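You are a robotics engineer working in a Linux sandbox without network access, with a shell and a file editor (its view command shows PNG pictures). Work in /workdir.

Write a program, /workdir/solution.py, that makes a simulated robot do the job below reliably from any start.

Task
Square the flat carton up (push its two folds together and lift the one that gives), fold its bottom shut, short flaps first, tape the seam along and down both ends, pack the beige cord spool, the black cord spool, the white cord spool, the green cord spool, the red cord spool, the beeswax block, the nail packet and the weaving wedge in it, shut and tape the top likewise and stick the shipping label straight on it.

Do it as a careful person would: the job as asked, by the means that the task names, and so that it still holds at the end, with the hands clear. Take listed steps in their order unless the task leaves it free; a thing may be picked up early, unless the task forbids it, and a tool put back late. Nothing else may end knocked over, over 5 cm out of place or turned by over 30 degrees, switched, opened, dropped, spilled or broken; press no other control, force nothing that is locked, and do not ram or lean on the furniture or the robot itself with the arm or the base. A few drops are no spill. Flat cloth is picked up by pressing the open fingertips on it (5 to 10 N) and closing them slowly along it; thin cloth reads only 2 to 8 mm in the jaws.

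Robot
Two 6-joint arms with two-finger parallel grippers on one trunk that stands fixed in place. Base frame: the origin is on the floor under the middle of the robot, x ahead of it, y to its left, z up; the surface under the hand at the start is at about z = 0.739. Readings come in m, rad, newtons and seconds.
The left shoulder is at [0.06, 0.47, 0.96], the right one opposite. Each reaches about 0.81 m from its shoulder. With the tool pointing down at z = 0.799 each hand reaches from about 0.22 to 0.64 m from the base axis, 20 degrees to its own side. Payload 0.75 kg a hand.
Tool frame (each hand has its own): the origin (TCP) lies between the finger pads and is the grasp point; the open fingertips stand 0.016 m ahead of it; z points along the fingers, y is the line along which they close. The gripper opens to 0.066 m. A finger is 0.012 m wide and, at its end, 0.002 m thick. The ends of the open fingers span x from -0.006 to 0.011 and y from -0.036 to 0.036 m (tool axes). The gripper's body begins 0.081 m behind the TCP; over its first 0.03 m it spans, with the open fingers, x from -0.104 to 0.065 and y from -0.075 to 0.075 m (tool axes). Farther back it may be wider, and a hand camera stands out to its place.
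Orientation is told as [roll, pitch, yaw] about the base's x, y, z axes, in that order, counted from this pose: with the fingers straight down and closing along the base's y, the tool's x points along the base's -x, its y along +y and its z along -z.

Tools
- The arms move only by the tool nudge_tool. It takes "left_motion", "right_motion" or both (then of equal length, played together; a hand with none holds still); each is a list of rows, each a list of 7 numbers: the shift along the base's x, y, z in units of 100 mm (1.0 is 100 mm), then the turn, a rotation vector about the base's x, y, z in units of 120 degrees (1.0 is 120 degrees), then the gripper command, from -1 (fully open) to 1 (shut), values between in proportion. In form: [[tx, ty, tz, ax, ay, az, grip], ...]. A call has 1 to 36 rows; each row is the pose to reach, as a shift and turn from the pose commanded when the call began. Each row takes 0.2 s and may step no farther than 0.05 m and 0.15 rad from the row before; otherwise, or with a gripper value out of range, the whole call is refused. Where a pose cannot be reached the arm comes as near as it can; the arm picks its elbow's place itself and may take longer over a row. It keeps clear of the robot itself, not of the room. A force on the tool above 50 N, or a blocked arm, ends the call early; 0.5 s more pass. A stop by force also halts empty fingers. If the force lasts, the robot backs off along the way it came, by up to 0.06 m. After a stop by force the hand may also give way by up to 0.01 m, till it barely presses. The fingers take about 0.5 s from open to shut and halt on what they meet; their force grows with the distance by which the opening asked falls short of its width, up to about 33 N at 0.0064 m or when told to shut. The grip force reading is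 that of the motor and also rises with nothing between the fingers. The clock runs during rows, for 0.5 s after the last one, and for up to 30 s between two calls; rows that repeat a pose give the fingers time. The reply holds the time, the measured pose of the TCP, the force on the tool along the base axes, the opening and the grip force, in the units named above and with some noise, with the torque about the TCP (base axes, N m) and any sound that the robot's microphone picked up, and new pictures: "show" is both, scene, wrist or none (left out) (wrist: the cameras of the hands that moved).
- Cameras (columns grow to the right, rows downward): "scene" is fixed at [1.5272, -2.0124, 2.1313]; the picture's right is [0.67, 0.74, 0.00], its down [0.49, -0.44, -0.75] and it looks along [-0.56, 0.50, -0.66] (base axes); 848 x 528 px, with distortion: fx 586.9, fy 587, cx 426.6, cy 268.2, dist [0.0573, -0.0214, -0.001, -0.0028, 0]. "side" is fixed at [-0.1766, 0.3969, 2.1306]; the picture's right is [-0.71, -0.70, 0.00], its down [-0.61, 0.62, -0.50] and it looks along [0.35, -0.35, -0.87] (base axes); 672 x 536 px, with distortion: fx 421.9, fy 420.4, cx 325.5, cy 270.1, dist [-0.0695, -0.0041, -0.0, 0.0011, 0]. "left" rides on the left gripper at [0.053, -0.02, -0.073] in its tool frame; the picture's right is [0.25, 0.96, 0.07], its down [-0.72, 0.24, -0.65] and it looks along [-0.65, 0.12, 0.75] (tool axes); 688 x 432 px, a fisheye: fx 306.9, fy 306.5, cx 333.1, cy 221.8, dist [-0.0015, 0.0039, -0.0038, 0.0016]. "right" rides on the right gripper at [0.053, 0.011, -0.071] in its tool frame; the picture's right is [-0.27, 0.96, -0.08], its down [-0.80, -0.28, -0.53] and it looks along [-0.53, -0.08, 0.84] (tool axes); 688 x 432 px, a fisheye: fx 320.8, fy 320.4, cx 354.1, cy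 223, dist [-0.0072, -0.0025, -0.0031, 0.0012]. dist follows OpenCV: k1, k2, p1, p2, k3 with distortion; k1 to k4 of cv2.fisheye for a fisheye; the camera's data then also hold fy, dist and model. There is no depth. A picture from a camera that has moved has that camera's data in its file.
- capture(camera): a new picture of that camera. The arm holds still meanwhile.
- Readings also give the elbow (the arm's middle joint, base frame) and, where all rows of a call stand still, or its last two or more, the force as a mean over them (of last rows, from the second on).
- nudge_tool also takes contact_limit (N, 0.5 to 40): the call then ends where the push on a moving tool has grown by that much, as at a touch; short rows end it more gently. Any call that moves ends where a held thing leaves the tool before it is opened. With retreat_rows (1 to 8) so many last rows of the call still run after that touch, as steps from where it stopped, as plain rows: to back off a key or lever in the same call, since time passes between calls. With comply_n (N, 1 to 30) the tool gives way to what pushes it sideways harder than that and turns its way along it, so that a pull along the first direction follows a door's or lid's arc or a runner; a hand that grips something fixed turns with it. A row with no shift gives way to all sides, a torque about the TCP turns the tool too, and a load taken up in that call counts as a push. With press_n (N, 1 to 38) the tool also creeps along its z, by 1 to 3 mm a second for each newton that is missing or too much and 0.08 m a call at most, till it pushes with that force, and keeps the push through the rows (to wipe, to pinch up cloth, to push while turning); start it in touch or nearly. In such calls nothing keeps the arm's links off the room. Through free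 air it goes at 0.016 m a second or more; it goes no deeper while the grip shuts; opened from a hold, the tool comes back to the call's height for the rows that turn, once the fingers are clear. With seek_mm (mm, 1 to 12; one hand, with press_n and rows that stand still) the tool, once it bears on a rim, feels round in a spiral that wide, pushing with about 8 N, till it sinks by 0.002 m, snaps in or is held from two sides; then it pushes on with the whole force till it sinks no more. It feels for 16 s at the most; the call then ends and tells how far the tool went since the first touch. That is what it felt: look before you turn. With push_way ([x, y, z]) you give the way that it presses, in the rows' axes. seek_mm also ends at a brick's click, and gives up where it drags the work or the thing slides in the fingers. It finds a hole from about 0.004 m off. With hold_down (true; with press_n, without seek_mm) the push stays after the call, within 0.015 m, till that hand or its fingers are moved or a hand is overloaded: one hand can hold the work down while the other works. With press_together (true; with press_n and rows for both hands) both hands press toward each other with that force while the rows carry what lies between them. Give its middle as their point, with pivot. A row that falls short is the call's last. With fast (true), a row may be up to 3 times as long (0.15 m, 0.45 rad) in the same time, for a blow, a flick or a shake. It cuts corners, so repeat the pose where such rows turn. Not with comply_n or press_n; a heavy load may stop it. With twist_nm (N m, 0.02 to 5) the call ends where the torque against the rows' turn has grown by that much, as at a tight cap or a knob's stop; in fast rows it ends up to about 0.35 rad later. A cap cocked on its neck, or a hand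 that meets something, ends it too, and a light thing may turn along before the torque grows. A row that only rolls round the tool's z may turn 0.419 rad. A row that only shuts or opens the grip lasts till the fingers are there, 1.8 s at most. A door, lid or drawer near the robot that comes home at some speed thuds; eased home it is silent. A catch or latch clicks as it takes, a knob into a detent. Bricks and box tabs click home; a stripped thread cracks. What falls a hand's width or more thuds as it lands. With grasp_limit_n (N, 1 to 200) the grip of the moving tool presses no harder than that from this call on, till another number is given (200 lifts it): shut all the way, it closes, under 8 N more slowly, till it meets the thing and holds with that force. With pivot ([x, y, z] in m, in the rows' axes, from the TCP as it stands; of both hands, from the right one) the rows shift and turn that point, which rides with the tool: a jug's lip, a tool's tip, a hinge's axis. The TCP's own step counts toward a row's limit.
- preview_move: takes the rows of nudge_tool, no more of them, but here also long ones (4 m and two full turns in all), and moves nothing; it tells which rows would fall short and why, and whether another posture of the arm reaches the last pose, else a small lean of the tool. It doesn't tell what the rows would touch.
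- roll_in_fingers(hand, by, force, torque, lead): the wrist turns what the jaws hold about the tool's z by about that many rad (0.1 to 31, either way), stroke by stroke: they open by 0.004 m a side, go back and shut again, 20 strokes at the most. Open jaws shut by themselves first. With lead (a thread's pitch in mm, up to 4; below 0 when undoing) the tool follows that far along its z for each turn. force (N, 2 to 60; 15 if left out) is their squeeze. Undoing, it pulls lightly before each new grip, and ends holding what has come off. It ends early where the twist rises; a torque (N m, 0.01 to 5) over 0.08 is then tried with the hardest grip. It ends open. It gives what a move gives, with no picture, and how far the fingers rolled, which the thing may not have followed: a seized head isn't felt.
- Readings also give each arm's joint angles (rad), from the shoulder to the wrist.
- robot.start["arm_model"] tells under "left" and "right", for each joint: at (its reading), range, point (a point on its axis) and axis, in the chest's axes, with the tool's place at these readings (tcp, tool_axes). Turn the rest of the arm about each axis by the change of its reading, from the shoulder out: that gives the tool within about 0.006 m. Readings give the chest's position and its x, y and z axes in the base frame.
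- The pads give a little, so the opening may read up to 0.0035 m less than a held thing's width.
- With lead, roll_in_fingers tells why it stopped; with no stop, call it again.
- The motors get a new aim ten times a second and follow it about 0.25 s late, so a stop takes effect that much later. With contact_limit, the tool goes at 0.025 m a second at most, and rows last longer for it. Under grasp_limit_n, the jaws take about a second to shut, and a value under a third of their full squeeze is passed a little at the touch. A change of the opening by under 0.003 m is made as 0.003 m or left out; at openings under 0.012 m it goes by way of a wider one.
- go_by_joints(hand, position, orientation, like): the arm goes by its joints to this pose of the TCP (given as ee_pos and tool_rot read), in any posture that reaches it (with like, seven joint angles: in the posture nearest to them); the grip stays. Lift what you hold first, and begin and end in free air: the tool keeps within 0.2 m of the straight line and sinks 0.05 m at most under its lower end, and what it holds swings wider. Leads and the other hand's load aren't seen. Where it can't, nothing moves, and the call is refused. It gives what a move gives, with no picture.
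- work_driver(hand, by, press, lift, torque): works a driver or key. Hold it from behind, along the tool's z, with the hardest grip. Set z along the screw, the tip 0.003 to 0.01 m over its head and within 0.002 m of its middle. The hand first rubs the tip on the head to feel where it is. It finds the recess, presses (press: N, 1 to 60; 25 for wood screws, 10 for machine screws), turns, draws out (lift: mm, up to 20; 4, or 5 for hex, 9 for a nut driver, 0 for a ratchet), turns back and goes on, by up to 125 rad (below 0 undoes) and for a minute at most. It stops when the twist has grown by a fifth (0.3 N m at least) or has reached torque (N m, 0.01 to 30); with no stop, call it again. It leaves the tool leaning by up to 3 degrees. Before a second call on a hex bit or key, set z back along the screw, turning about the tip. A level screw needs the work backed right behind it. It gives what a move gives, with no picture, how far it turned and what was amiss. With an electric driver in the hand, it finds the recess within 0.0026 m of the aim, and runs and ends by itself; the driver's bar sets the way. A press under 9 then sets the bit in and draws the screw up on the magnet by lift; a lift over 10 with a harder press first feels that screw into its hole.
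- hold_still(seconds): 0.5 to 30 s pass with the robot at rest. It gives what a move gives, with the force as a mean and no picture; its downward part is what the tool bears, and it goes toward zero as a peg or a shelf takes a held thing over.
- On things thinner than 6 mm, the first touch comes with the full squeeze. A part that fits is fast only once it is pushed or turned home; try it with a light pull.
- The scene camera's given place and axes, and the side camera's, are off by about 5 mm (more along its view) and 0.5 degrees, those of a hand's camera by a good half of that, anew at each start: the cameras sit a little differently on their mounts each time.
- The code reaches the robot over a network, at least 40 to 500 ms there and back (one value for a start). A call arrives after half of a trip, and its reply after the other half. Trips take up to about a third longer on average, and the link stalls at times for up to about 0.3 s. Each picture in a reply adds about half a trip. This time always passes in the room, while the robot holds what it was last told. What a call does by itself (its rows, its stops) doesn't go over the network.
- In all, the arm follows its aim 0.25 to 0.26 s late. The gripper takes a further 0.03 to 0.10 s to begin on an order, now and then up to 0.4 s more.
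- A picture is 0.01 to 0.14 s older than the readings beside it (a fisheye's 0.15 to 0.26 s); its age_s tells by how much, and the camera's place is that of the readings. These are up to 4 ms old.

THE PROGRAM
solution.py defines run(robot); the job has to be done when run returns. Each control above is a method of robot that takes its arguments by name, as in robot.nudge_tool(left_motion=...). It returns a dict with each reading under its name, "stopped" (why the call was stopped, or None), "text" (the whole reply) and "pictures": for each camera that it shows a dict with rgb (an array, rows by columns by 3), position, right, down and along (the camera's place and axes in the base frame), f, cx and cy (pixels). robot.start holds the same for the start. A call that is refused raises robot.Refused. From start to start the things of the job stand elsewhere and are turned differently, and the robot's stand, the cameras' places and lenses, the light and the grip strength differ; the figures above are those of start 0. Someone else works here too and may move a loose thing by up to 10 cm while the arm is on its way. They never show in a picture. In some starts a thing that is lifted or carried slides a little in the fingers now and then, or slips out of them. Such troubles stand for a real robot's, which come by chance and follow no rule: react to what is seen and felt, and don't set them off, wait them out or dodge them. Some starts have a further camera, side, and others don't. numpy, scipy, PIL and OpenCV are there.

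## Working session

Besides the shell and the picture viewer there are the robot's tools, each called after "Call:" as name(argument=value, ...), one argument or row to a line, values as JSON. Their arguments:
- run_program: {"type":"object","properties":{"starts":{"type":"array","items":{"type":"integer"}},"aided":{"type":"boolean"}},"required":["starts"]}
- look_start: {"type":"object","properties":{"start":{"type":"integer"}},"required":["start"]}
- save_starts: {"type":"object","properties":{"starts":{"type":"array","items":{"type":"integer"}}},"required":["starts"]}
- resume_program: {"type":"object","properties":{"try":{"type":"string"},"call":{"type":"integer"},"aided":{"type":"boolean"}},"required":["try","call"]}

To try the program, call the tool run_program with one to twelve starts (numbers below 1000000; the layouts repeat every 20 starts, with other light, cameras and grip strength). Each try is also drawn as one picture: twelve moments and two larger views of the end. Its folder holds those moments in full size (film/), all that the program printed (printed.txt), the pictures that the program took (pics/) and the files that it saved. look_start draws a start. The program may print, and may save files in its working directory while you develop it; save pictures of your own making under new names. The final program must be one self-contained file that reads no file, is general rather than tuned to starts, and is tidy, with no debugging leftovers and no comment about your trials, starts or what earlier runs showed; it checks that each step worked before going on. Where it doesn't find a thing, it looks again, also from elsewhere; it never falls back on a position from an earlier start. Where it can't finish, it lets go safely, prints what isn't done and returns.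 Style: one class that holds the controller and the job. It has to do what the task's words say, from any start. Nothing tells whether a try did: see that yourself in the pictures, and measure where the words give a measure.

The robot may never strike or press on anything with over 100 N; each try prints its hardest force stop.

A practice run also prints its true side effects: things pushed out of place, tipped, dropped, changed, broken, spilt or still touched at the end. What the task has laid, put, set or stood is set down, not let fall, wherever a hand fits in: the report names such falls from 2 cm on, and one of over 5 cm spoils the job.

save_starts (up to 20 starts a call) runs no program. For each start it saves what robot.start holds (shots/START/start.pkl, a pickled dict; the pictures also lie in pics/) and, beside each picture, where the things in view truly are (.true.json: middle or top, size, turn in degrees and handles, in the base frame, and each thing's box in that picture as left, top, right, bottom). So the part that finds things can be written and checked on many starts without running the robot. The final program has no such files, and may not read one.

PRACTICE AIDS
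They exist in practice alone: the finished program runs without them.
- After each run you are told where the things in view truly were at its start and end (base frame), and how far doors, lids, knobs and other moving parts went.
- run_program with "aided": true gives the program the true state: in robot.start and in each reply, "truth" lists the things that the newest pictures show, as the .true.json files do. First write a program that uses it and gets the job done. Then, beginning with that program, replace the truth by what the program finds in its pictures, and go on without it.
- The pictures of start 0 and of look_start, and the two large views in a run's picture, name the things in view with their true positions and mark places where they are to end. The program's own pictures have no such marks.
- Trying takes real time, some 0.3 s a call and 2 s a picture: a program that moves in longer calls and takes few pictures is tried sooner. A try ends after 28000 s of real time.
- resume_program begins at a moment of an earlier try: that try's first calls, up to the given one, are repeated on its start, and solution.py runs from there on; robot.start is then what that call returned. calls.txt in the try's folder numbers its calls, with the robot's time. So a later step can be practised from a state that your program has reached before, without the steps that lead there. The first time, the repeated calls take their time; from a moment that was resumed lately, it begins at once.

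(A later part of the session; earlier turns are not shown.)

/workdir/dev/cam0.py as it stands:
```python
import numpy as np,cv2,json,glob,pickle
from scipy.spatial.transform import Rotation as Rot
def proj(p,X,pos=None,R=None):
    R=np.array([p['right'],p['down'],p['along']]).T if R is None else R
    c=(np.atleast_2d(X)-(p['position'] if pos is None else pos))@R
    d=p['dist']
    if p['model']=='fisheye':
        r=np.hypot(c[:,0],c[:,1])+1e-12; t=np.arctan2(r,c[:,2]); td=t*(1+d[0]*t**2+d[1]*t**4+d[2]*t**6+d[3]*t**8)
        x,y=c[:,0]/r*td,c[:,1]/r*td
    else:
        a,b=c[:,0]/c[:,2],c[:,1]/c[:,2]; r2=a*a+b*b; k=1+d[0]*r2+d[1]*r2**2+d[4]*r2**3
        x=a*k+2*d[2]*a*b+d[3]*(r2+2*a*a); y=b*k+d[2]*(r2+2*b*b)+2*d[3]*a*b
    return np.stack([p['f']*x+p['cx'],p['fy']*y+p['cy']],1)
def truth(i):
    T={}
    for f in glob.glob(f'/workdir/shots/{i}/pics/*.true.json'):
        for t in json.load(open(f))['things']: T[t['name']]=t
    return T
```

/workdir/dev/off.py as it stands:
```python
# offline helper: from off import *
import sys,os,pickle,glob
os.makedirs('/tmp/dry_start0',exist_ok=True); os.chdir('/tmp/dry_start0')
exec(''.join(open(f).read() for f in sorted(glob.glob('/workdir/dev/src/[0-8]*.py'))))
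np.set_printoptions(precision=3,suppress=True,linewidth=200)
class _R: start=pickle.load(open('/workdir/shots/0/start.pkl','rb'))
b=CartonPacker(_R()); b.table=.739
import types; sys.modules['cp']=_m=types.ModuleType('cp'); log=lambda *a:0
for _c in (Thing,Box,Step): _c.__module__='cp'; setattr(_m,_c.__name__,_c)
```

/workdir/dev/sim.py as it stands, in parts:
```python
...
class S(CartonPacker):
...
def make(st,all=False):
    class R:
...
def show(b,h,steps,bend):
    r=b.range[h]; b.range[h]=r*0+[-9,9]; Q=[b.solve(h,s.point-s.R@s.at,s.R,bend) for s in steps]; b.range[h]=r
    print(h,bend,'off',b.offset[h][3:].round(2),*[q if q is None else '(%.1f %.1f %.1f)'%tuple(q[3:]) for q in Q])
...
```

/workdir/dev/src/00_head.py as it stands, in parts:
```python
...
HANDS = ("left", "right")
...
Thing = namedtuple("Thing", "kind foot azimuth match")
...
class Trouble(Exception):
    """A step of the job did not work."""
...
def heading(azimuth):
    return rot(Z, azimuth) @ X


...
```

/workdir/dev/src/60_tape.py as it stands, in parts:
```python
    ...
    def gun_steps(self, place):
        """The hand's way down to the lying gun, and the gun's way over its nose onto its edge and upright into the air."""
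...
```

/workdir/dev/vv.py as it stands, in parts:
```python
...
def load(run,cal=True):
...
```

```bash
cd /workdir; cat dev/src/40_flaps.py dev/src/50_turn.py dev/src/60_tape.py
```

```text
    # ------------------------------------------------------------------ folding the flaps

    def fold(self):
        self.bring(*FOLDING_PLACE)
        self.fold_long_flaps(self.fold_short_flaps() if self.flaps.max() < 30 else None)
        self.find_box()
        if self.flaps.min() < 38:
            raise Trouble("the flaps do not stay folded")

    def fold_short_flaps(self):
        """Fold both short flaps together and hold them under the left hand; gives that hand's way out."""
        def plug(point):
            return Step(point, rot(s, 8) @ rot(n, -20) @ tool_axes(-Z, -s), fingertip(-1), OPEN)

        def backstop(point):
            return Step(point, rot(n, 33) @ tool_axes(-Z, s), fingertip(1), OPEN)

        def sweep(hand_at, side, angles, radii, force):
            return [hand_at(box.on_flap(side, angle, np.interp(angle, angles, radii)))
                    ._replace(push=-np.interp(angle, [0, 20, 70, 100], [0, force, force, 0]) * rot(np.cross(side, Z), angle) @ side)
                    for angle in range(0, 101, 10)]

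        box, s, n = self.box, self.box.s, self.box.n
        left = [plug(box.on_flap(s, 0, 0.15, 0.044)), plug(box.on_flap(s, 0, 0.058, 0.024)),
                *sweep(plug, s, [50, 100], [0.058, 0.07], 2), plug(box.point(0.016, 0.005, -0.032))]
        right = [backstop(box.on_flap(-s, 0, 0.125, 0.045)), backstop(box.on_flap(-s, 0, 0.06, 0.024)),
                 *sweep(backstop, -s, [30, 90], [0.06, 0.052], 3)]
        leave = [plug(box.point(*place)) for place in ((0.024, 0.008, -0.005), (0.032, 0.012, 0.055), (0.07, 0.03, 0.125))]
        away = [backstop(box.point(-0.1, 0, 0.025)), backstop(box.point(-0.14, 0, 0.13))]
        self.ready("left", left + leave)
        self.ready("right", right + away)
        self.move(left=left[1], right=right[1], speed=0.1)
        self.move(left=left[2:7], right=right[2:7], speed=0.04); self.dbg()
        self.move(left=left[7:], right=right[7:], speed=0.04); self.dbg()
        self.move(right=away, speed=0.1)
        self.find_box(["right"])
        if norm(self.box.rim - box.rim) > 0.025:
            self.move(left=leave, speed=0.06)
            raise Trouble("the carton slid away from under the hands")
        return leave

    def fold_long_flaps(self, leave):
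        """Press the long flaps down by their edges, one after the other, for long enough to crease them."""
        def near(angle, force=0.0, up=0.0, back=0.0):
            R = pointing(box.azimuth - 55, np.interp(angle, [0, 45, 90], [8, 20, 32]))
            return Step(box.on_flap(-box.n, angle, FLAP) - 0.075 * box.s + up * Z, R, np.array([0.0125, 0, back - 0.007]), 0, -force * Z)

        def far(angle, force=0.0, up=0.0):
            R = pointing(box.azimuth - 120, np.interp(angle, [0, 45, 90], [28, 24, 32]))
            return Step(box.on_flap(box.n, angle, FLAP) + 0.035 * box.s + up * Z, R, np.array([0.0135, 0, -0.01]), 0,
                        -force * (Z + 0.3 * (angle < 45) * box.n))

        def begin(edge, start, end):
            return [edge(start, up=0.04), edge(start, up=0.008)] + [edge(angle, 4) for angle in np.linspace(start, end, 6)]

        box, starts = self.box, np.where(self.flaps > 12, np.minimum(self.flaps, 50), 0)
        first = begin(near, starts[0], 42)
        rest = [near(angle, 4) for angle in (50, 60, 70, 80, 86)] + [near(86, 8)]
        release = [near(angle) for angle in (80, 65, 55)] + [near(55, 0, 0.01, 0.04), near(55, 0, 0.06, 0.08)]
        self.ready("right", first + rest + release)
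        self.move(right=first[1:], speed=0.025); self.dbg()
        if leave:
            self.move(left=leave, speed=0.06); self.dbg()
        if self.miss("right")[2] > 0.011:
            raise Trouble("the long flap does not fold over the short ones")
        self.move(right=rest, speed=0.04); self.dbg()
        self.robot.hold_still(seconds=5)

        first = begin(far, starts[1], 50)
        rest = [far(angle, 5) for angle in (60, 70, 80, 86)]
        back = [far(angle) for angle in (80, 70, 60, 52)] + [far(48, up=0.06)]
        self.ready("left", first + rest + back)
        self.move(left=first[1:], speed=0.04); self.dbg()
        self.move(right=release, speed=0.04); self.dbg()
        self.move(left=rest, speed=0.04); self.dbg()
        self.robot.hold_still(seconds=10); self.dbg()
        self.move(left=back, speed=0.04); self.dbg()

    # ------------------------------------------------------------------ turning the carton

    def bring(self, place, azimuth):
        """Find the carton, and slide it to a place unless it stands there."""
        for _ in range(4):
            if self.seen_at != self.reading["time"]:
                self.find_box()
            if norm(self.box.rim[:2] - place) < 0.013 and abs(self.box.azimuth - azimuth) < 5:
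                return
            self.shove_box(self.box, place, azimuth)
        raise Trouble("the carton does not slide to its place")

    def shove_box(self, box, place, azimuth):
        """Cage two opposite corners between the open fingers and slide the carton to a place."""
        def corner(hand, box, out=0.0, up=0.0):
            sign, toward = SIDE[hand], box.azimuth - 55
            point = box.point(sign * (HALF_LONG - 0.0233), sign * (HALF_SHORT - 0.0153), up - 0.028)
            return Step(point + sign * out * heading(toward), pointing(toward + 90 + 90 * sign, 41 + 80 * up), gap=OPEN)

        goal = np.array([*place, box.rim[2]])
        boxes = [Box(box.rim + k * (goal - box.rim), box.azimuth + k * (azimuth - box.azimuth)) for k in np.linspace(0, 1, 7)]
        ways = {h: [corner(h, box, 0.065, 0.13), corner(h, box, 0.06)] + [corner(h, b) for b in boxes]
                + [corner(h, boxes[-1], 0.05), corner(h, boxes[-1], 0.05, 0.13)] for h in HANDS}
        for hand in HANDS:
            self.ready(hand, ways[hand])
        for part, speed in ((slice(1, 2), 0.15), (slice(2, -1), 0.05), (slice(-1, None), 0.15)):
            self.move(**{h: ways[h][part] for h in HANDS}, speed=speed)
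        self.box = boxes[-1]

    def clamp(self, centre, azimuth, roll, force, out=0.0, right_roll=0):
        """Both end walls pressed: the left hand's two fingertips turn the carton about the right hand's shut tip."""
        s = heading(azimuth)
        reach = (HALF_LONG + BOARD + out) * s
        return (Step(centre + reach, pointing(azimuth + 180, 8, roll), gap=0.05, push=-force * s),
                Step(centre - reach, pointing(18 + 0.8 * azimuth, 8, right_roll), gap=0, push=force * s))

    def squeeze(self, pairs):
        self.both(pairs, speed=0.025, hold=2); log('clamp', self.span())
        if self.span() < 2 * HALF_LONG - 0.004:
            raise Trouble("the carton is not between the hands")

    def turn_over(self):
        self.bring(*TURNING_PLACE)
        box, (place, azimuth) = self.box, TURNING_PLACE
        low, high = box.point(up=-0.085), box.point(up=-0.005)
        goal = np.array([*place, self.table + 0.087])
        before = [self.clamp(high + 0.1 * Z, box.azimuth, 90, 0, 0.04), self.clamp(low, box.azimuth, 90, 0, 0.025)]
        press = [self.clamp(low, box.azimuth, 90, force) for force in (0, 7)]
        turn = [self.clamp(high, box.azimuth, roll, 7) for roll in (80, 40, 0, -40, -80)]
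        turn += [self.clamp(goal + up * Z, azimuth, -90, 7) for up in (0.03, 0)]
        after = [self.clamp(goal + up * Z, azimuth, -90, 0, out) for up, out in ((0, 0), (0.01, 0.02), (0.2, 0.04))]
        self.ready_both(before + press + turn + after)
        self.both(before[1:], speed=0.12)
        self.squeeze(press)
        self.both(turn, spin=0.4)
        self.box, self.flaps = Box(np.array([*place, self.table + WALL + BOARD]), azimuth), np.zeros(2)
        self.both(after, speed=0.08)
        self.bring(*PACKING_PLACE)


    # ------------------------------------------------------------------ the tape gun

    def lying_gun(self, x):
        return gun_faces() @ pointing(x[2], 90, 180).T + [*x[:2], self.table + 0.03]

    def gun_steps(self, place):
        """The hand's way down to the lying gun, and the gun's way over its nose onto its edge and upright into the air."""
        def turned(yaw, pitch, roll):
            return rot(Z, yaw) @ rot(Y, pitch) @ rot(X, roll) @ pointing(0, 90, 180)

        grasp, yaw = np.array([*place[:2], self.table + 0.03]), place[2]
        nose = grasp + turned(yaw, 0, 0) @ GUN_NOSE
        shift = self.gun[:3]
        noses = [shift + exp_rot(share * self.gun[3:]) @ GUN_NOSE for share in (0, 0.6, 1)]
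        aloft = [Step(nose + 0.06 * Z, turned(-28, 30, 70), noses[2]), Step(np.array([0.5, -0.38, self.table + 0.15]), turned(-35, 90, 90), noses[0])]
        for roll in range(6, 24, 2):
            down = [Step(grasp + (up - 0.01) * Z, turned(yaw, -16, roll + 30 * up), shift + 0.01 * Z, 0.05) for up in (0.18, 0.055, 0)]
            rise = [Step(nose, turned(*angles), at) for angles, at in zip(((yaw, 0, roll), (yaw, 3, 25), (yaw / 2 - 14, 7, 60)), noses)] + aloft
            with suppress(Trouble):
                self.posture("right", down + rise)
                return down, rise
        raise Trouble("the tape gun's place is out of reach")

    def with_gun(self, *steps):
        """The hand's steps for steps of the gun, as it now sits in the fingers."""
        shift, R = self.gun[:3], exp_rot(self.gun[3:])
        return [step._replace(R=step.R @ R.T, at=shift + R @ step.at) for step in steps]

    def gun_sits_well(self):
        """Measure how the gun sits in the fingers."""
        views = [self.view("right", fingers=()), self.view("left")]
        p, R = self.pose("right")
        self.gun, match = max((self.fit(views, redness, lambda x: p + (gun_faces() @ exp_rot(x[3:]).T + x[:3]) @ R.T,
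                                        [0.005, 0, slide, 0, pivot, 0], [0.02, 0.003, 0.02, 0.08, 0.15, 0.05], 70)
                               for slide, pivot in ((0.003, -0.05), (0.02, 0), (0.003, -0.4), (0.003, 0.4))), key=lambda choice: choice[1]); log('gun', (self.gun[:3] * 1000).round(), np.degrees(self.gun[3:]).round(), round(match, 2)); self.troll()
        return self.gun[2] < 0.015 and self.gun[0] > -0.008 and abs(self.gun[4]) < 0.25

    def take_gun(self, then):
        """Take the gun by its handle, which seats squarely as the shut fingers are turned on it."""
        views = self.look("right", TOOL_LOOKS[1:])
        self.tools = self.find_tools(views)
        handle = self.tools[1]
        guess = [*(handle.foot + 0.048 * heading(handle.azimuth))[:2], handle.azimuth]
        place, match = self.fit(views, redness, self.lying_gun, guess, [0.02, 0.02, 10], 20); log('gun at', place, round(match, 2))
        if match < 0.5:
            raise Trouble("the tape gun is not to be seen")
        if self.gun_home is None:
            self.gun_home = place
        down, rise = self.gun_steps(place)
        self.ready("right", down + rise + then)
        self.move(right=down[1], speed=0.12)
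        seen, match = self.fit([self.view("right", fingers=())], redness, self.lying_gun, place, [0.01, 0.01, 3], 40); log('hover', seen, round(match, 2))
        if match < 0.25 or norm((seen - place)[:2]) > 0.012:
            raise Trouble("the tape gun has been moved")
        down, rise = self.gun_steps((place + seen) / 2)
        self.move(right=down[2])
        if not 0.016 < self.grip("right", 0, hold=5, grasp_limit_n=200) < 0.028:
            raise Trouble("the fingers missed the tape gun's handle")
        self.has_gun = True; log('gap', self.reading["right_finger_gap"])
        self.move(right=down[2]._replace(R=rise[0].R, gap=0, push=-4 * Z), spin=0.1, hold=1); log('gap', self.reading["right_finger_gap"], self.miss('right'))
        self.move(right=rise[:3], speed=0.08, spin=0.35)
        self.load["right"] = GUN_LOAD; log('gap', self.reading["right_finger_gap"])
        self.move(right=rise[3:], speed=0.08, spin=0.35)

    def return_gun(self):
        self.gun_sits_well()
        down, rise = self.gun_steps(self.gun_home)
        self.move(right=rise[::-1], speed=0.08, spin=0.35)
        self.has_gun, self.gun, self.load["right"] = False, np.zeros(6), (0.0, 0 * Z)
        self.grip("right", 0.05)
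        self.move(right=down[1::-1], speed=0.1)

    # ------------------------------------------------------------------ taping

    def roller(self, along, up, lean, forward=0.0, down=0.0):
        box = self.box
        return Step(box.point(along, 0, BOARD + up), pointing(box.azimuth - 90, 0, -lean), ROLLER, 0, forward * box.s - down * Z)

    def seam_hold(self, up, force=0.0):
        return Step(self.box.point(0.045, 0, BOARD + up), pointing(self.box.azimuth + 180, 50), gap=OPEN, push=-force * Z)

    def side_hold(self, up, force=0.0, forward=0.0):
        box = self.box
        return Step(box.point(0.03, 0.06, BOARD + up), pointing(box.azimuth + 90, 45), gap=OPEN, push=forward * box.s - force * Z)

    def roll(self, *places, speed=0.03, **options):
        self.move(right=self.with_gun(*(self.roller(*place) for place in places)), speed=speed, **options); self.troll(places[-1][2:])

    def stick_to_wall(self, wall, up, lean):
        """Press the roller on an end wall till the tape is heard to take; gives where it touches the wall."""
        end, rips = np.sign(wall), self.sounds.count("rip")
        self.move(right=self.here("right"))
        self.roll((wall, up, lean), (wall, up, lean, -3 * end), hold=1)
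        wall += np.clip(self.miss("right") @ self.box.s, -0.008, 0.008)
        early = self.sounds.count("rip") > rips
        for force in (5, 6.5, 8, 10, 12)[early:]:
            self.roll((wall, up, lean, -force * end), left=self.side_hold(0, 16, force / 2) if end > 0 else None, hold=2)
            if self.sounds.count("rip") > rips:
                return wall
        raise Trouble("the tape does not stick to the wall")

    def lay_tape(self):
        """Up the near wall, along the seam and down the far wall, where the gun is tipped onto its blade."""
        top, wall, self.sounds = ROLLER_RADIUS, HALF_LONG + BOARD + ROLLER_RADIUS, ""
        self.roll((-0.156, -0.033, -40), speed=0.06)
        self.stick_to_wall(self.stick_to_wall(-wall, -0.032, -40), -0.001, -40)
        self.roll((-0.144, -0.001, -40), (-0.144, 0.028, -25), (-0.098, 0.028, 14), speed=0.05)
        self.roll((-0.098, top, 14), (-0.098, top, 14, 0, 7), hold=1)
        top += np.clip(self.miss("right")[2], -0.008, 0.004)
        self.roll((-0.098, top, 14, 1, 10), (-0.05, top, 14, 2, 10))
        if abs(self.miss("right") @ self.box.s) > 0.025:
            raise Trouble("the roller is caught")
        self.move(left=[self.seam_hold(0.03), self.side_hold(0.03), self.side_hold(0, 16)], speed=0.08); self.dbg()
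        self.roll((0.03, top, 16, 2, 10))
        self.roll((0.113, top, 20, 1, 10), hold=1)
        self.roll((0.115, top + 0.006, 24), (0.146, top + 0.006, 62), (0.146, -0.009, 62), speed=0.05)
        wall = self.stick_to_wall(wall, -0.009, 62)
        whole = "snap" not in self.sounds; log('WHOLE', whole)
        wall, self.sounds = self.stick_to_wall(wall, -0.036, 62), ""
        for lean in range(53, 20, -5):
            self.roll((wall, -0.036, lean, -5), spin=0.2)
            if "snap" in self.sounds:
                break
        self.roll((wall + 0.004, -0.036, 45), (0.16, -0.03, 45), left=self.side_hold(0, 8), speed=0.08)
        return whole and "snap" in self.sounds

    def lift_gun(self):
        """Take the roller off the carton and back to where the seam begins."""
        along, _, up = (self.here("right").point - self.box.rim) @ rot(Z, self.box.azimuth)
        beside = 0.012 * np.sign(along) * self.box.s
        steps = [self.here("right", beside + 0.01 * Z), self.here("right", beside + (0.06 - up) * Z)]
        if along > 0:
            steps += self.with_gun(self.roller(along, 0.06, 25), Step(self.box.point(0, -0.03, 0.07), pointing(self.box.azimuth - 90, -15), ROLLER))
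        self.move(right=steps + [self.roller(*TAPE_START)], speed=0.1)
        self.taping = False

    def tape_seam(self, side):
        self.bring(*TAPING_PLACES[side])
        self.ready("left", [self.seam_hold(up) for up in (0.1, 0, 0.03)] + [self.side_hold(up) for up in (0.03, 0)])
        self.move(left=[self.seam_hold(0.04, 2), self.seam_hold(0, 14)]); self.dbg()
        self.take_gun([self.roller(*TAPE_START), self.roller(0.14, -0.04, 62)])
        self.move(right=self.roller(*TAPE_START), speed=0.1)
        if not self.gun_sits_well():
            raise Trouble("the tape gun slid in the fingers")
        self.taping = True
        self.taped = self.lay_tape(); log('SOUNDS', self.sounds)
        self.lift_gun()
        self.move(left=self.side_hold(0.08), speed=0.08)
        self.ready("left", [self.seam_hold(0.08)])
        self.return_gun()

    def shows_tape(self, views):
        """Whether the tape's colour shows all along the seam and down both end walls, wherever they are lit well enough."""
        box, ends = self.box, HALF_LONG + BOARD
        places = [(box.point(along, 0, BOARD), Z) for along in np.linspace(-0.11, 0.11, 12)]
        places += [(box.point(end * ends, 0, -down), end * box.s) for end in (1, -1) for down in (0.015, 0.03)]
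        contrasts = []
        for point, normal in places:
            stripes = point + np.add.outer([-0.055, 0, 0.055], np.linspace(-0.012, 0.012, 9))[..., None] * box.n
            colours = [np.median(sample(view.colour, self.project(view, stripes)), 1)
                       for view in views if unit(self.camera(view)[0] - point) @ normal > 0.25]
            hues = [np.log(colour + 2) @ [1, 0, -1] for colour in colours if colour[1, 0] > 60]
            contrasts.append(np.fmax.reduce([np.nan] + [hue[1] - np.fmin(hue[0], hue[2]) for hue in hues]))
        log('tape', (np.array(contrasts) * 100).round().tolist())
        return not np.any(np.array(contrasts) < 0.2)

    def tape(self, side):
        if not self.taped:
            self.tape_seam(side)
        if self.taped:
            self.bring(*TURNING_PLACE)
            views = self.box_views + [view for hand in HANDS for view in self.look(hand, [WALL_LOOK])]
            self.taped, self.seen_at = False, self.reading["time"]
            if self.flaps.min() > 70 and self.shows_tape(views):
                return
        raise Trouble("the tape does not run along the seam and down both ends")
```

```bash
cd /workdir; cat dev/src/70_pack.py dev/src/75_label.py dev/src/80_job.py; cat dev/fuzz.py; cat dev/fz.sh
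```

```text
    # ------------------------------------------------------------------ packing

    def grasp_steps(self, good, height, lean):
        """The way to a good that leaves the hand most room, leaning about as it will in the carton."""
        point, gap = good.foot + height * Z, min(OPEN, LOOKS[good.kind].width + 0.022)
        outward, others = unit((point - self.shoulder["left"]) * [1, 1, 0]), [x for x in self.obstacles()[1:] if x is not good]
        choices = []
        for turn, reach, share in product(range(0, 360, 15 if good.kind in ROUND else 180), range(0, 33, 8), (0.8, 0.4, 0)):
            R = rot(np.cross(outward, Z), reach) @ rot(Z, good.azimuth + turn) @ rot(Y, share * lean) @ DOWN
            steps = [Step(point + up * Z, R, PAD, gap) for up in (0.1, 0.045, 0)]
            angles = [self.solve("left", step.point - R @ PAD, R, 1) for step in steps]
            if all(q is not None and q[4] > 0.3 and q[2] > 0.75 and abs(q[5]) < 2.8 for q in angles):
                room = min(clearance(hand_points(steps[-1]), others), 0.012)
                choices.append((room - 0.0004 * reach + 0.0003 * share * abs(lean) - 0.001 * abs(angles[0][5]), steps))
        if not choices:
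            raise Trouble(f"the {good.kind} is out of reach")
        return max(choices, key=lambda choice: choice[0])[1]

    def pick(self, name, height):
        good = self.goods[name]
        if good.match < 0.4:
            raise Trouble(f"the {name} is not to be seen")
        grasp = self.grasp_steps(good, height, SLOTS[name][3])
        self.ready("left", grasp)
        self.move(left=grasp[1], speed=0.1)
        seen, = self.spot([self.view("left")], good.kind, good.foot[:2, None] + [-0.02, 0.02]); log(name, good.foot, round(good.match, 2), seen.foot - good.foot, round(seen.match, 2))
        if seen.match < 0.4 or norm(seen.foot - good.foot) > 0.012:
            if not self.failures:
                raise Trouble(f"the {name} is not where it was")
            seen = good
        self.move(left=[step._replace(point=step.point + 0.7 * (seen.foot - good.foot)) for step in grasp[1:]])
        width = self.grip("left", 0, hold=6, grasp_limit_n=20 if name in CORDS else 12); log('width', width)
        if not 0.8 < width / LOOKS[good.kind].width < 1.28:
            raise Trouble(f"the fingers missed the {name}")
        self.held = name, [step._replace(gap=None) for step in (grasp[0], self.here("left"))]
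        self.move(left=self.held[1][0], speed=0.08)
        return width

    def put_back(self):
        """Set the held good down where it was taken; one that slipped out over the carton is in it."""
        (name, way_down), self.held = self.held, None
        hand = self.here("left")
        if self.grip("left", 0) > 0.5 * LOOKS[kind_of(name)].width:
            self.move(left=self.here("left", -0.1 * hand.R[:, 2]))
            self.ready("left", way_down)
            self.move(left=way_down[1])
        elif np.all(np.abs((hand.point - self.box.rim) @ rot(Z, self.box.azimuth))[:2] < [HALF_LONG, HALF_SHORT]):
            self.packed.append(name)

    def slot(self, name, height, share=1.0):
        """The hand over a good's place, leaning so that its body stays midway between the flaps."""
        box, (along, across, _, lean) = self.box, SLOTS[name]
        R = rot(box.s, -590 * across * share / np.cos(np.radians(0.8 * lean))) @ rot(box.n, lean * share) @ tool_axes(-Z, box.n)
        return Step(box.point(along * share, across * share, height - box.rim[2]), R, PAD)

    def pack(self, name):
        if name in self.packed:
            return
        if not self.goods:
            self.bring(*PACKING_PLACE)
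            self.goods = self.find_goods(self.look("left", GOODS_LOOKS))
        self.park("right")
        look, (_, across, bearer, _) = LOOKS[kind_of(name)], SLOTS[name]
        height = look.height - 0.017 if name in CORDS else max(0.01, look.height - 0.013)
        floor = self.table + BOARD + (LOOKS[kind_of(bearer)].height if bearer else 0) + HINGE_STEP
        above = self.slot(name, self.box.rim[2] + FLAP + 0.06, 0.6)
        down = [self.slot(name, floor + height + 4 * abs(across) * look.width + up) for up in (0.1, 0.02, 0)]
        between = above._replace(point=self.box.point(0.17, 0.03, FLAP + 0.07))
        width = self.pick(name, height)
        self.ready("left", [between, above] + down)
        self.move(left=[above, down[0]], speed=0.12)
        self.move(left=down[1], speed=0.06)
        self.move(left=down[2]._replace(push=-2 * Z), speed=0.03, hold=1); self.dbg()
        if self.reading["left_finger_gap"] < 0.5 * width:
            raise Trouble(f"the {name} slipped out of the fingers")
        self.held = None
        self.grip("left", min(OPEN, width + 0.012))
        self.packed.append(name)
        del self.goods[name]
        self.move(left=self.slot(name, down[2].point[2] + 0.028, 0.78)); self.dbg()
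        self.move(left=above, speed=0.12); self.inbox()
        self.move(left=between, speed=0.12)

    # ------------------------------------------------------------------ labelling

    def flat_label(self, x):
        corners = np.array([[1, 1, 0], [-1, 1, 0], [-1, -1, 0], [1, -1, 0]]) * LOOKS["label"][:3] / 2
        return outlines([corners @ rot(Z, x[3]).T + x[:3]], 48)

    def take_label(self, then):
        """Pinch the end of the label that stands out over the feeder, as flatly as the hand's room allows, and peel it off."""
        views = self.look("right", TOOL_LOOKS[1:])
        self.tools = self.find_tools(views)
        guess = [*self.tools[0].foot + LOOKS["label"].height * Z, self.tools[0].azimuth]
        place, match = self.fit(views, whiteness, self.flat_label, guess, [0.01, 0.01, 0.003, 10], 15); log('label', place, place - guess, match)
        if match < 0.4:
            raise Trouble("the label is not to be seen on its feeder")

        def pinch(pitch, back, up, gap=0.0):
            return Step(place[:3] - (0.041 + back) * heading(place[3]) + up * Z, pointing(place[3], pitch, 90), gap=gap)

        def room(pitch):
            return min(0.008, *(clearance(hand_points(pinch(pitch, back, 0, 0.026)), self.tools[1::2]) for back in (0, 0.035)))

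        pitch = max(range(22, 39, 4), key=room); log('pitch', pitch, room(pitch))
        take = [pinch(pitch, back, up, 0.026) for back, up in ((0.05, 0.08), (0.035, 0.002), (0, 0))]
        peel = [pinch(pitch, back, up) for back, up in ((0.01, 0.005), (0.04, 0.05), (0.04, 0.15))]
        self.ready("right", take + peel + then)
        self.move(right=take[1])
        self.level("right"); self.view("right")
        self.move(right=take[2], speed=0.03)
        log(self.grip("right", 0, hold=5, grasp_limit_n=200))
        self.move(right=peel[:2], speed=0.03); self.tlabel()
        self.move(right=[peel[2], then[0]], speed=0.1)

    def label_is_on(self):
        views = [view for hand in HANDS for view in self.look(hand, BOX_LOOKS[:1])]
        guess = [*self.box.point(0, LABEL_ACROSS, BOARD), self.box.azimuth]
        found, match = self.fit(views, whiteness, self.flat_label, guess, [0.02, 0.02, 0.003, 10], 25); log('on', found - guess, match); self.tlabel(); self.dbg()
        return match > 0.5

    def label(self):
        def lay(along, up, gap=0.0):
            return Step(self.box.point(along, LABEL_ACROSS, BOARD + up), pointing(self.box.azimuth, 30, 90), gap=gap)

        def press(along, up, force=0.0):
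            return Step(self.box.point(along, LABEL_ACROSS, BOARD + up), pointing(self.box.azimuth + 180, 65), gap=0.04, push=-force * Z)

        def dab(*places):
            for along in places:
                self.move(left=[press(along, 0.012), press(along, 0, 6), press(along, 0, 6), press(along, 0.012)])

        self.bring(*TURNING_PLACE)
        if self.failures and self.label_is_on():
            return
        down = [lay(-0.045, 0.11), lay(-0.041, 0.04), lay(-0.041, 0.008)]
        self.take_label(down)
        self.move(right=down[1], speed=0.03)
        self.move(right=down[2], speed=0.02)
        self.ready("left", [press(0.04, 0.08), press(0, 0)])
        dab(0.04, 0.015)
        self.move(left=[press(-0.005, 0.012), press(-0.005, 0, 8)])
        self.move(right=[lay(-0.041, 0.01, 0.012), lay(-0.08, 0.01, 0.012)], speed=0.02)
        self.move(right=lay(-0.16, 0.08, 0.012), speed=0.1)
        dab(-0.005, -0.028, -0.048)
        self.move(left=press(0, 0.1), speed=0.1)
        if not self.label_is_on():
            raise Trouble("the label is not on the carton")

    # ------------------------------------------------------------------ the job

    def withdraw(self):
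        """Put down what the hands hold and take them clear of the work."""
        for hand in HANDS:
            self.hop(hand, self.joints(hand))
        if self.held:
            self.put_back()
        if self.taping:
            self.lift_gun()
        if self.has_gun:
            self.return_gun()
        for hand in HANDS:
            self.grip(hand, max(self.gap[hand], min(OPEN, self.reading[hand + "_finger_gap"] + 0.012)))
            with suppress(Trouble):
                self.move(**{hand: self.here(hand, 0.05 * Z - 0.04 * self.here(hand).R[:, 2])})
            self.park(hand)
        self.goods = {}

    def attempt(self, step):
        for self.failures in range(ATTEMPTS):
            try:
                if self.failures:
                    self.withdraw()
                step()
                return True
            except (Trouble, self.robot.Refused) as trouble:
                self.note(trouble)
        with suppress(Trouble, self.robot.Refused):
            self.withdraw()
        return False

    def steps(self):
        return [("find the things", self.survey), ("square the carton up", self.square_up), ("fold the bottom", self.fold),
                ("tape the bottom", partial(self.tape, "bottom")), ("turn the carton over", self.turn_over),
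                *((f"pack the {name}", partial(self.pack, name)) for name in SLOTS),
                ("fold the top", self.fold), ("tape the top", partial(self.tape, "top")), ("stick the label on", self.label)]

    def work(self):
        steps = self.steps()
        while steps and self.attempt(steps[0][1]):
            del steps[0]
        if steps:
            print("Not done:", ", ".join(name for name, _ in steps))
# fuzz.py n : kinematic feasibility of all steps under random offsets and places
import sys,traceback; sys.path.insert(0,'/workdir/dev')
from sim import *
import sim
S.command=CartonPacker.command
def swing(b,h,q,pace=1): b.play({h:[(q,b.gap[h],0*Z,b.at[h])]})
S.swing=swing
def find_box(b,hands=HANDS):
    [b.look(h,BOX_LOOKS) for h in hands]; k=1 if b.fresh else .35; b.fresh=False
    b.box=Box(b.box.rim+k*np.r_[rng.uniform(-.015,.015,2),0],b.box.azimuth+k*rng.uniform(-7,7)); b.seen_at=b.reading['time']; b.flaps=flaps()
S.find_box=find_box; S.jit=1
def sits(b): b.gun=np.r_[rng.uniform(-.003,.008),0,rng.uniform(-.003,.01),rng.normal(0,.03),rng.uniform(-.16,.03),rng.normal(0,.03)]; return True
S.gun_sits_well=sits
verbose()
from collections import Counter; C=Counter()
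for k in range(*map(int,sys.argv[1:])):
    rng=np.random.default_rng(k); st=[0,1,2,3,4,6,7,8,11,12][k%10]; b=make(st)
    b.offset={h:rng.normal(0,[.015,.008,.008,.05,.05,.05]) for h in HANDS}; b.joints=lambda h:b.aim[h]
    b.tools=[t._replace(foot=t.foot+np.r_[rng.normal(0,.008,2),0],azimuth=t.azimuth+rng.normal(0,3)) for t in b.tools]
    for name,step in b.steps()[1:]:
        b.fresh=True; b.next_flaps={'fold':np.array([86,46]*2),'tape':90,'stic':90}.get(name[:4],0)
        try: step()
        except Trouble as e:
            f=[f for f in traceback.extract_tb(e.__traceback__) if f.name not in('move','line','nearest','both','ready','ready_both','posture','roll')][-1]
            C[name[:12],f.name,f.lineno,str(e)[:32]]+=1; print(k,b.aim['right'][3:].round(1),end=' '); b.gun=np.zeros(6)
            if not b.box: break
print(); src=''.join(open(f).read() for f in sorted(glob.glob('/workdir/dev/src/[0-8]*.py'))).split('\n')
for k,v in C.most_common(): print(v,*k,'::',src[k[2]-1].strip()[:90])
python3 /workdir/dev/fuzz.py ${1:-0} ${2:-20} > /tmp/fz.txt 2>&1; head -2 /tmp/fz.txt | cut -c1-300; grep -E '::|Error' /tmp/fz.txt | cut -c1-200
```

```bash
cd /workdir; cat dev/sim.py; cat dev/base3.py | head -120
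```

```text
# kinematic dry run against the true obstacles of all layouts: from sim import *; b=make(st); ...; report()
import sys; sys.path.insert(0,'/workdir/dev')
import off
from off import *
O=pickle.load(open('/workdir/dev/obs.pkl','rb')); off.log=lambda *a:0; W={}
ALL=[Thing(*t)._replace(match=st) for st in O for t in O[st][1]]
class S(CartonPacker):
    def command(b,h,q):
        p,R=b.chain(h,q)[:2]; P=hand_points(Step(p,R,0*Z,b.gap[h])); f=sys._getframe()
        while f.f_code.co_name in('command','play','move','both','swing','ready','ready_both','look','grip','settle'): f=f.f_back
        D=[('table',P[48:,2].min()-b.table,''),('platform',np.maximum(P[:,0]-.2,P[:,2]-.833).min(),'')]
        if P[:,2].min()<b.table+.09 and b.check: P=P[P[:,2]<b.table+.09]; D+=[(t.kind,clearance(P,[t._replace(foot=np.r_[t.foot[:2],b.table])]),t.match) for t in b.obs if norm(P-t.foot).min()<.13]
        if sys._getframe(2).f_code.co_name=='swing':
            A=hand_points(Step(p,R,0*Z,b.gap[h])); o=HANDS[h=='left']
            if b.box or b.opening>25: D.append(('BOX',clearance(A,b.obstacles()[-1:]),''))
            D.append(('HAND',norm(A[::3,None]-hand_points(Step(*b.chain(o,b.aim[o])[:2],0*Z,b.gap[o]))[::2]).min()-.02,''))
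        for n,d,st in D:
            k=(f.f_code.co_name,f.f_lineno-f.f_code.co_firstlineno,h[0],n)
            if d<b.margin and d<W.get(k,(1,))[0]: W[k]=(d,st)
        return super().command(h,q)
    def dbg(b,*a): pass
    troll=tgun=cap=say=inbox=tlabel=dbg
    def view(b,h,**k): return None
    def fit(b,v,f,s,g,*a): return np.array(g,float),1
    def grip(b,h,gap,*a,**k):
        f=sys._getframe(1); w=LOOKS[f.f_locals['good'].kind].width if 'good' in f.f_locals else .022
        super().grip(h,gap or w,*a,**k); return w
    def find_flat(b): [b.look(h,CARTON_LOOKS[5:6]) for h in HANDS]; b.flat=b.flat+b.jit*np.random.uniform(-1,1,4)*[.015,.03,0,5]*(b.opening>25)
    jit=0
    def gun_sits_well(b): return True
    def shows_tape(b,v): return True
    def span(b): return {'crack_open':.41-.012*(abs(b.push['left'][1])<9.5),'squeeze':.25}[sys._getframe(1).f_code.co_name]
    def lay_tape(b): super().lay_tape(); return True
    def find_tools(b,v): return b.tools
    def spot(b,v,kind,a): return [min((t._replace(match=1) for t in b.goods.values()),key=lambda t:norm(t.foot[:2]-a.mean(1)))]
    def find_box(b,hands=HANDS): [b.look(h,BOX_LOOKS) for h in hands]; b.flaps=flaps()
def flaps():
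    f=sys._getframe(2); n=f.f_code.co_name; n=f.f_back.f_code.co_name+'_' if n=='bring' else n
    return np.array([{'fold':46,'tape_seam_':46,'tape_':90,'label_':90}.get(n,0)]*2)
def make(st,all=False):
    class R:
        start=off._R.start
        def nudge_tool(s,**k):
            o=dict(b.reading); o['text']='heard: rip snap'; o['stopped']=None
            for h in HANDS: o[h+'_joint angles']=np.insert(b.aim[h],2,0)
            b.fast+=k.get('fast',0); b.t+=.7+.2*len(k.get('left_motion',k.get('right_motion',[])))+k.get('seconds',0)
            o['time']=b.t; return o
        hold_still=go_by_joints=nudge_tool
    b=S(R()); b.flat=O[st][0]; b.table=b.flat[2]; T=[Thing(*t)._replace(match=st) for t in O[st][1]]; b.obs=ALL if all else T; b.tools=[t for k in('label','handle','feeder','roll') for t in T if t.kind==k]; b.goods=dict(zip(SLOTS,[t._replace(match=1) for k in('spool','block','packet','wedge') for t in T if t.kind==k])); b.margin=.008; b.t=b.fast=0; b.check=True
    b.aim={h:np.array(PARK,float) for h in HANDS}; return b
def report():
    for k,v in W.items(): print(*k,'%d'%(v[0]*1000),'st',v[1],end=' | ')
    print(); W.clear()
def show(b,h,steps,bend):
    r=b.range[h]; b.range[h]=r*0+[-9,9]; Q=[b.solve(h,s.point-s.R@s.at,s.R,bend) for s in steps]; b.range[h]=r
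    print(h,bend,'off',b.offset[h][3:].round(2),*[q if q is None else '(%.1f %.1f %.1f)'%tuple(q[3:]) for q in Q])
def verbose():
    P=S.posture; Mv=S.move
    def posture(b,h,steps,*a):
        try: return P(b,h,steps,*a)
        except Trouble:
            if sys._getframe(1).f_code.co_name!='gun_steps' and not hasattr(b,'told'): b.told=1; [show(b,h,steps,k) for k in(1,-1)]
            raise
    def move(b,**k):
        try: return Mv(b,**k)
        except Trouble as e:
            h=str(e).split()[1]; s=k[h] if isinstance(k[h],list) else [k[h]]; show(b,h,[b.here(h)]+s,int(np.sign(b.aim[h][4]))); raise
    S.posture=posture; S.move=move

import pickle, os, time, sys, copy
np.set_printoptions(precision=3,suppress=True,linewidth=200)
LOG=open('log.txt','w',buffering=1)
def log(*a): print(*a,file=LOG)
STATE={}; PICS=[]
class Link:
    def __init__(s,r,b): s.r=r; s.b=b; s.start=r.start; s.Refused=getattr(r,'Refused',Trouble)
    def __getattr__(s,name):
        def f(**k):
            b=s.b; o=getattr(s.r,name)(**k); b.n+=1
            if 'truth' in o: b.T={t['name'].replace('flat carton ',''):t for t in o['truth'] or []}
            if name=='capture':
                c=k['camera']; PICS.append((c,{k:v for k,v in b.reading.items() if k!='pictures'},o))
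            else:
                b.reading=o
                for l in o['text'].split('\n'):
                    if l and not l.startswith(('left_','right_','time','chest','left joints allow','right joints allow','stops so far','heard: rip','heard: snap')): log('   TEXT #%d:'%b.n,l)
            b.keep(); return o
        return f
class B(CartonPacker):
    def __init__(s,robot):
        s.n=0; s.dry=getattr(robot,'dry',0) is True; s.st=int(os.getcwd().split('start')[-1].split('_')[0])
        S=robot.start
        if 'arm_model' not in S:
            S['arm_model']=pickle.load(open(f'/workdir/shots/{s.st%20}/start.pkl','rb'))['arm_model']
        if 'left_joint angles' not in S: S.update({k:v for k,v in pickle.load(open(f'/workdir/shots/{s.st%20}/start.pkl','rb')).items() if k not in S})
        s.T={t['name'].replace('flat carton ',''):t for t in S.get('truth') or []}
        super().__init__(Link(robot,s))
    def calib(s):
        C=pickle.load(open('/workdir/dev/calib.pkl','rb'))[s.st]; s.offset={h:C[h][:6] for h in HANDS}; s.F=C['F']; s.table=s.F[0][2]
        s.aim={h:s.joints(h) for h in HANDS}
    def keep(s): STATE[s.n]=copy.deepcopy({k:v for k,v in s.__dict__.items() if k not in('robot','reading','dry','views','box_views')}|{'reading':{k:v for k,v in s.reading.items() if k!='pictures'}})
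    def resume(s,run,n):
        d=pickle.load(open(f'/workdir/runs/{run}/state.pkl','rb'))[n]
        if 'off' in d:
            d['offset']=d.pop('off'); d['load']={h:(d['w'][h],d['com']) for h in HANDS}; d['table']=d['F'][0][2]
        s.__dict__.update(d); s.keep()
    def say(s,*hs):
        for h in hs:
            p,R=s.pose(h); log('#%d'%s.n,h[0],'t%.0f'%s.reading['time'],p+R@s.at[h],'e',(s.miss(h)*1000).round().astype(int),np.degrees(log_rot(R@s.here(h).R.T)).round(1),'F',np.round(s.reading[h+'_wrist_force']).astype(int),'gap%.0f'%(s.reading[h+'_finger_gap']*1000),'q',s.joints(h).round(1))
    def mv(s,**k): s.move(**k); s.say(*[h for h in HANDS if h in k]); s.truth()
    def cap(s,*cs):
        for c in cs:
            if not s.dry: s.robot.capture(camera=c)
    def truth(s):
        T=s.T; c=T.get('flat carton',{}); i=T.get('inside',{})
        log('   TRUTH',c.get('tilt'),i.get('top'),i.get('yaw'),' '.join('%s=%.0f'%(n[0]+n.split()[1][0].upper(),t['now']) for n,t in T.items() if 'now' in t and abs(t['now'])>.5))
        for k,t in T.items():
            if 'tape' in k and 'gun' not in k: log('   ',t)
    def note(s,e):
        import traceback; log('TROUBLE #%d'%s.n,[(f.name,f.lineno) for f in traceback.extract_tb(e.__traceback__)][1:4],repr(e)[:200])
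    def inbox(b):
        b.cap('left')
        if 'inside' not in b.T: return
        i=b.T['inside']; box=Box(np.array([*i['top'][:2],b.table]),(i['yaw']-60)%180+60)
        log('  ',i['top'][:2],i['yaw'],*['%s(%d,%d,%d;%d)'%(n[:3],*(np.array([box.s,box.n,Z])@(b.T[n]['centre']-box.rim)*1000),b.T[n]['tilt']) for n in b.packed if n in b.T])
    def tlabel(b):
        t=b.T.get('shipping label'); log('  #%d LABEL'%b.n,t and [t[k] for k in('centre','size','yaw','tilt','foot_top_z')])
    def go(b,first=0,last=99):
        for k,(name,step) in list(enumerate(b.steps()))[first:last]:
            seen=b.seen_at==b.reading['time']; b.robot.hold_still(seconds=.5); b.seen_at=seen and b.reading['time']; log('== STEP %d %s #%d t%.0f pic%d'%(k,name,b.n,b.reading['time'],len(PICS)))
            if not b.attempt(step): break
    def tgun(s):
        g=s.T.get('red tape gun')
        if g:
            p,R=s.pose('right'); log('     true c',R.T@(g['centre']-p),'h',*[R.T@(np.array(h)-p) for h in g.get('handles',[])])
def run(robot):
    b=B(robot)
    try: exp(b); log('END',b.n)
    except Exception as e:
        import traceback; log('FAIL #%d'%b.n,[(f.name,f.lineno) for f in traceback.extract_tb(e.__traceback__)][1:],repr(e)[:300])
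    finally:
        if not b.dry:
            pickle.dump(STATE,open('state.pkl','wb')); pickle.dump((PICS,[]),open('log.pkl','wb'))
            for i,(c,_,o) in enumerate(PICS): cv2.imwrite('c%02d_%s.jpg'%(i,c),o['pictures'][c]['rgb'][...,::-1])
def _dbg(s):
    T=s.T; i=T.get('inside',{}); I=lambda v:(v*1000).round().astype(int)
    log('#%d L%d'%(s.n,sys._getframe(1).f_lineno),'l',I(s.miss('left')),'r',I(s.miss('right')),T.get('flat carton',{}).get('tilt'),i.get('top'),i.get('yaw'),' '.join(sorted('%s=%.0f'%(n[0]+n.split()[1][0].upper(),t['now']) for n,t in T.items() if 'now' in t and abs(t['now'])>.5 and abs(t['now']-90)>.6)))
B.dbg=_dbg
import types; sys.modules['cp']=_m=types.ModuleType('cp')
for _c in (Thing,Box,Step): _c.__module__='cp'; setattr(_m,_c.__name__,_c)
def _troll(s,tag=''):
    g=s.T.get('red tape gun'); i=s.T.get('inside')
    if i: s.tb=Box(np.array([*i['top'][:2],s.box.rim[2]+.0015]),(i['yaw']-60)%180+60)
    if not g or not hasattr(s,'tb'): return log('no truth')
    h,c=np.array(g['handles'][0]),np.array(g['centre']); R=s.pose('right')[1]; from scipy.optimize import least_squares as ls
    f=lambda w:np.r_[(R@exp_rot(w)@[.094,-.0152,0]-c+h)*1000,np.degrees(np.arccos(-(R@exp_rot(w))[2,2]))-g['tilt'],w[0]*100]
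    w=ls(f,np.zeros(3)).x; G=R@exp_rot(w); M=np.array([s.tb.s,s.tb.n,Z]); I=lambda v:(v*1000).round().astype(int); M2=np.array([s.box.s,s.box.n,Z])
    if tag=='get': return I(M@(h+G@(ROLLER+.05*X)-s.tb.point(up=BOARD)))
    log('#%d'%s.n,tuple(map(float,tag)),'aim',I(M2@(s.here('right').point-s.box.point(up=BOARD))),'miss',I(M2@s.miss('right')),'true',I(M@(h+G@(ROLLER+.05*X)-s.tb.point(up=BOARD))),'piv,tw',np.degrees(w[1:]).round().astype(int),'tilt',g['tilt']-90,s.sounds.count('rip'),'snap'*s.sounds.count('snap'))
B.troll=_troll
```

```bash
cd /workdir; cat > /tmp/gs.py <<'E'
import sys; sys.path.insert(0,'/workdir/dev')
from sim import *
O2=pickle.load(open('/workdir/dev/obs2.pkl','rb'))
b=make(0)
from collections import Counter
C=Counter(); shown=0
H=[(st,[Thing(*t) for t in O2[st][1] if t[0]=='handle'][0]) for st in O2]
print([(st,*t.foot[:2].round(2).tolist(),round(t.azimuth)) for st,t in H])
for k in range(400):
    rng=np.random.default_rng(k); st,t=H[k%len(H)]
    b.offset={h:rng.normal(0,[.015,.008,.008,.05,.05,.05]) for h in HANDS}
    t=t._replace(foot=t.foot+np.r_[rng.normal(0,.008,2),0],azimuth=t.azimuth+rng.normal(0,3))
    place=np.array([*(t.foot+.048*heading(t.azimuth))[:2],t.azimuth])
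    for mode in (0,1):
        b.gun=mode*np.r_[rng.uniform(-.003,.008),0,rng.uniform(-.003,.01),rng.normal(0,.03),rng.uniform(-.16,.03),rng.normal(0,.03)]
        try:
            d,r=b.gun_steps(place); roll=np.degrees(np.arccos(-r[0].R[2,2])); C[mode,round(roll)]+=1
        except Trouble:
            C[mode,'fail',st]+=1
            if shown<4:
                shown+=1; P=S.posture; L=[]
                def po(b,h,steps): L.append(steps); raise Trouble('')
                S.posture=po
                try: b.gun_steps(place)
                except Trouble: pass
                S.posture=P; print(st,place.round(2))
                for s in (L[0],L[-1]): show(b,'right',s,1); show(b,'right',s,-1)
print(sorted(C.items(),key=str))
print(b.range['right'])
E
python3 /tmp/gs.py
```

```text
Traceback (most recent call last):
  File "/tmp/gs.py", line 7, in <module>
    H=[(st,[Thing(*t) for t in O2[st][1] if t[0]=='handle'][0]) for st in O2]
           ~~~~~~~~~~~~~~~~~~~~~~~~~~~~~~~~~~~~~~~~~~~~~~~~^^^
IndexError: list index out of range
```

```bash
cd /workdir; cat dev/mkobs.py; python3 -c "
import pickle
O=pickle.load(open('dev/obs2.pkl','rb'))
print({st:len(O[st][1]) for st in O})"; sed -i "s/for st in O2\]/for st in O2 if any(t[0]=='handle' for t in O2[st][1])]/" /tmp/gs.py; python3 /tmp/gs.py
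```

```text
import sys; sys.path.insert(0,'/workdir/dev')
from off import *
from cam0 import truth
O={}
for st in range(20):
    T=truth(st)
    for f in glob.glob(f'/workdir/runs/063_start{st}/log.pkl'):
        for c,o,r in pickle.load(open(f,'rb'))[0]: T.update({t['name']:t for t in r['truth']})
    z=T['flat carton']['foot_top_z'][0]; L=[]; F=lambda c:np.r_[c[:2],z]
    for n in SLOTS: L.append((n.split()[-1],F(T[n]['centre']),T[n]['yaw'],1))
    t=T['shipping label']; az=t['yaw']+90; L+=[('label',F(t['centre']),az,1),('feeder',F(t['centre'])+.026*heading(az),az,1)]
    t=T.get('red tape gun')
    if t: L+=[('handle',F(t['handles'][0]),t['yaw'],1),('roll',F(t['handles'][0])+rot(Z,t['yaw'])@[.127,.023,0],t['yaw'],1)]
    O[st]=(np.r_[F(T['flat carton']['centre']),T['flat carton']['yaw']+90],L)
pickle.dump(O,open('/workdir/dev/obs.pkl','wb'))
{0: 10, 1: 10, 2: 10, 3: 10, 4: 10, 5: 10, 6: 10, 7: 10, 8: 10, 9: 10, 10: 10, 11: 10, 12: 10, 13: 10, 14: 10, 15: 10, 16: 10, 17: 10, 18: 10, 19: 10, 20: 12, 21: 12, 23: 12, 24: 12, 26: 12, 28: 12, 29: 12, 30: 12}
[(20, 0.32, -0.43, 7), (21, 0.37, -0.39, 8), (23, 0.42, -0.36, -37), (24, 0.36, -0.45, -11), (26, 0.41, -0.42, -28), (28, 0.34, -0.45, 6), (29, 0.38, -0.4, 15), (30, 0.34, -0.41, 11)]
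23 [  0.45  -0.39 -42.26]
right 1 off [0.12 0.03 0.01] (-0.2 0.9 -2.1) (-0.3 0.5 -1.9) (-0.5 0.4 -1.7) (0.1 0.6 -2.3) (0.7 0.6 -3.1) (1.3 1.1 2.2) (1.1 1.6 2.9) (1.7 1.4 -2.2)
right -1 off [0.12 0.03 0.01] (3.0 -0.9 1.1) (2.8 -0.5 1.3) (2.7 -0.4 1.4) (-3.0 -0.6 0.8) (-2.4 -0.6 0.1) (-1.8 -1.1 -1.0) (-2.0 -1.6 -0.3) (-1.4 -1.4 1.0)
right 1 off [0.12 0.03 0.01] (0.2 0.6 -2.5) (0.3 0.2 -2.6) (1.4 0.0 2.6) (0.7 0.4 -3.0) (0.7 0.6 -3.1) (1.3 1.1 2.2) (1.1 1.6 2.9) (1.7 1.4 -2.2)
right -1 off [0.12 0.03 0.01] (-2.9 -0.6 0.7) (-2.8 -0.2 0.6) (-1.8 -0.0 -0.5) (-2.4 -0.4 0.1) (-2.4 -0.6 0.1) (-1.8 -1.1 -1.0) (-2.0 -1.6 -0.3) (-1.4 -1.4 1.0)
[((0, 10), 14), ((0, 12), 28), ((0, 14), 11), ((0, 16), 2), ((0, 18), 24), ((0, 20), 20), ((0, 22), 4), ((0, 6), 266), ((0, 8), 31), ((1, 'fail', 23), 1), ((1, 10), 11), ((1, 12), 29), ((1, 14), 12), ((1, 16), 1), ((1, 18), 25), ((1, 20), 18), ((1, 22), 5), ((1, 6), 265), ((1, 8), 33)]
[[-3.054  3.054]
 [-1.815  1.222]
 [ 0.035  3.107]
 [-3.054  3.054]
 [-1.833  2.199]
 [-3.054  3.054]]
```

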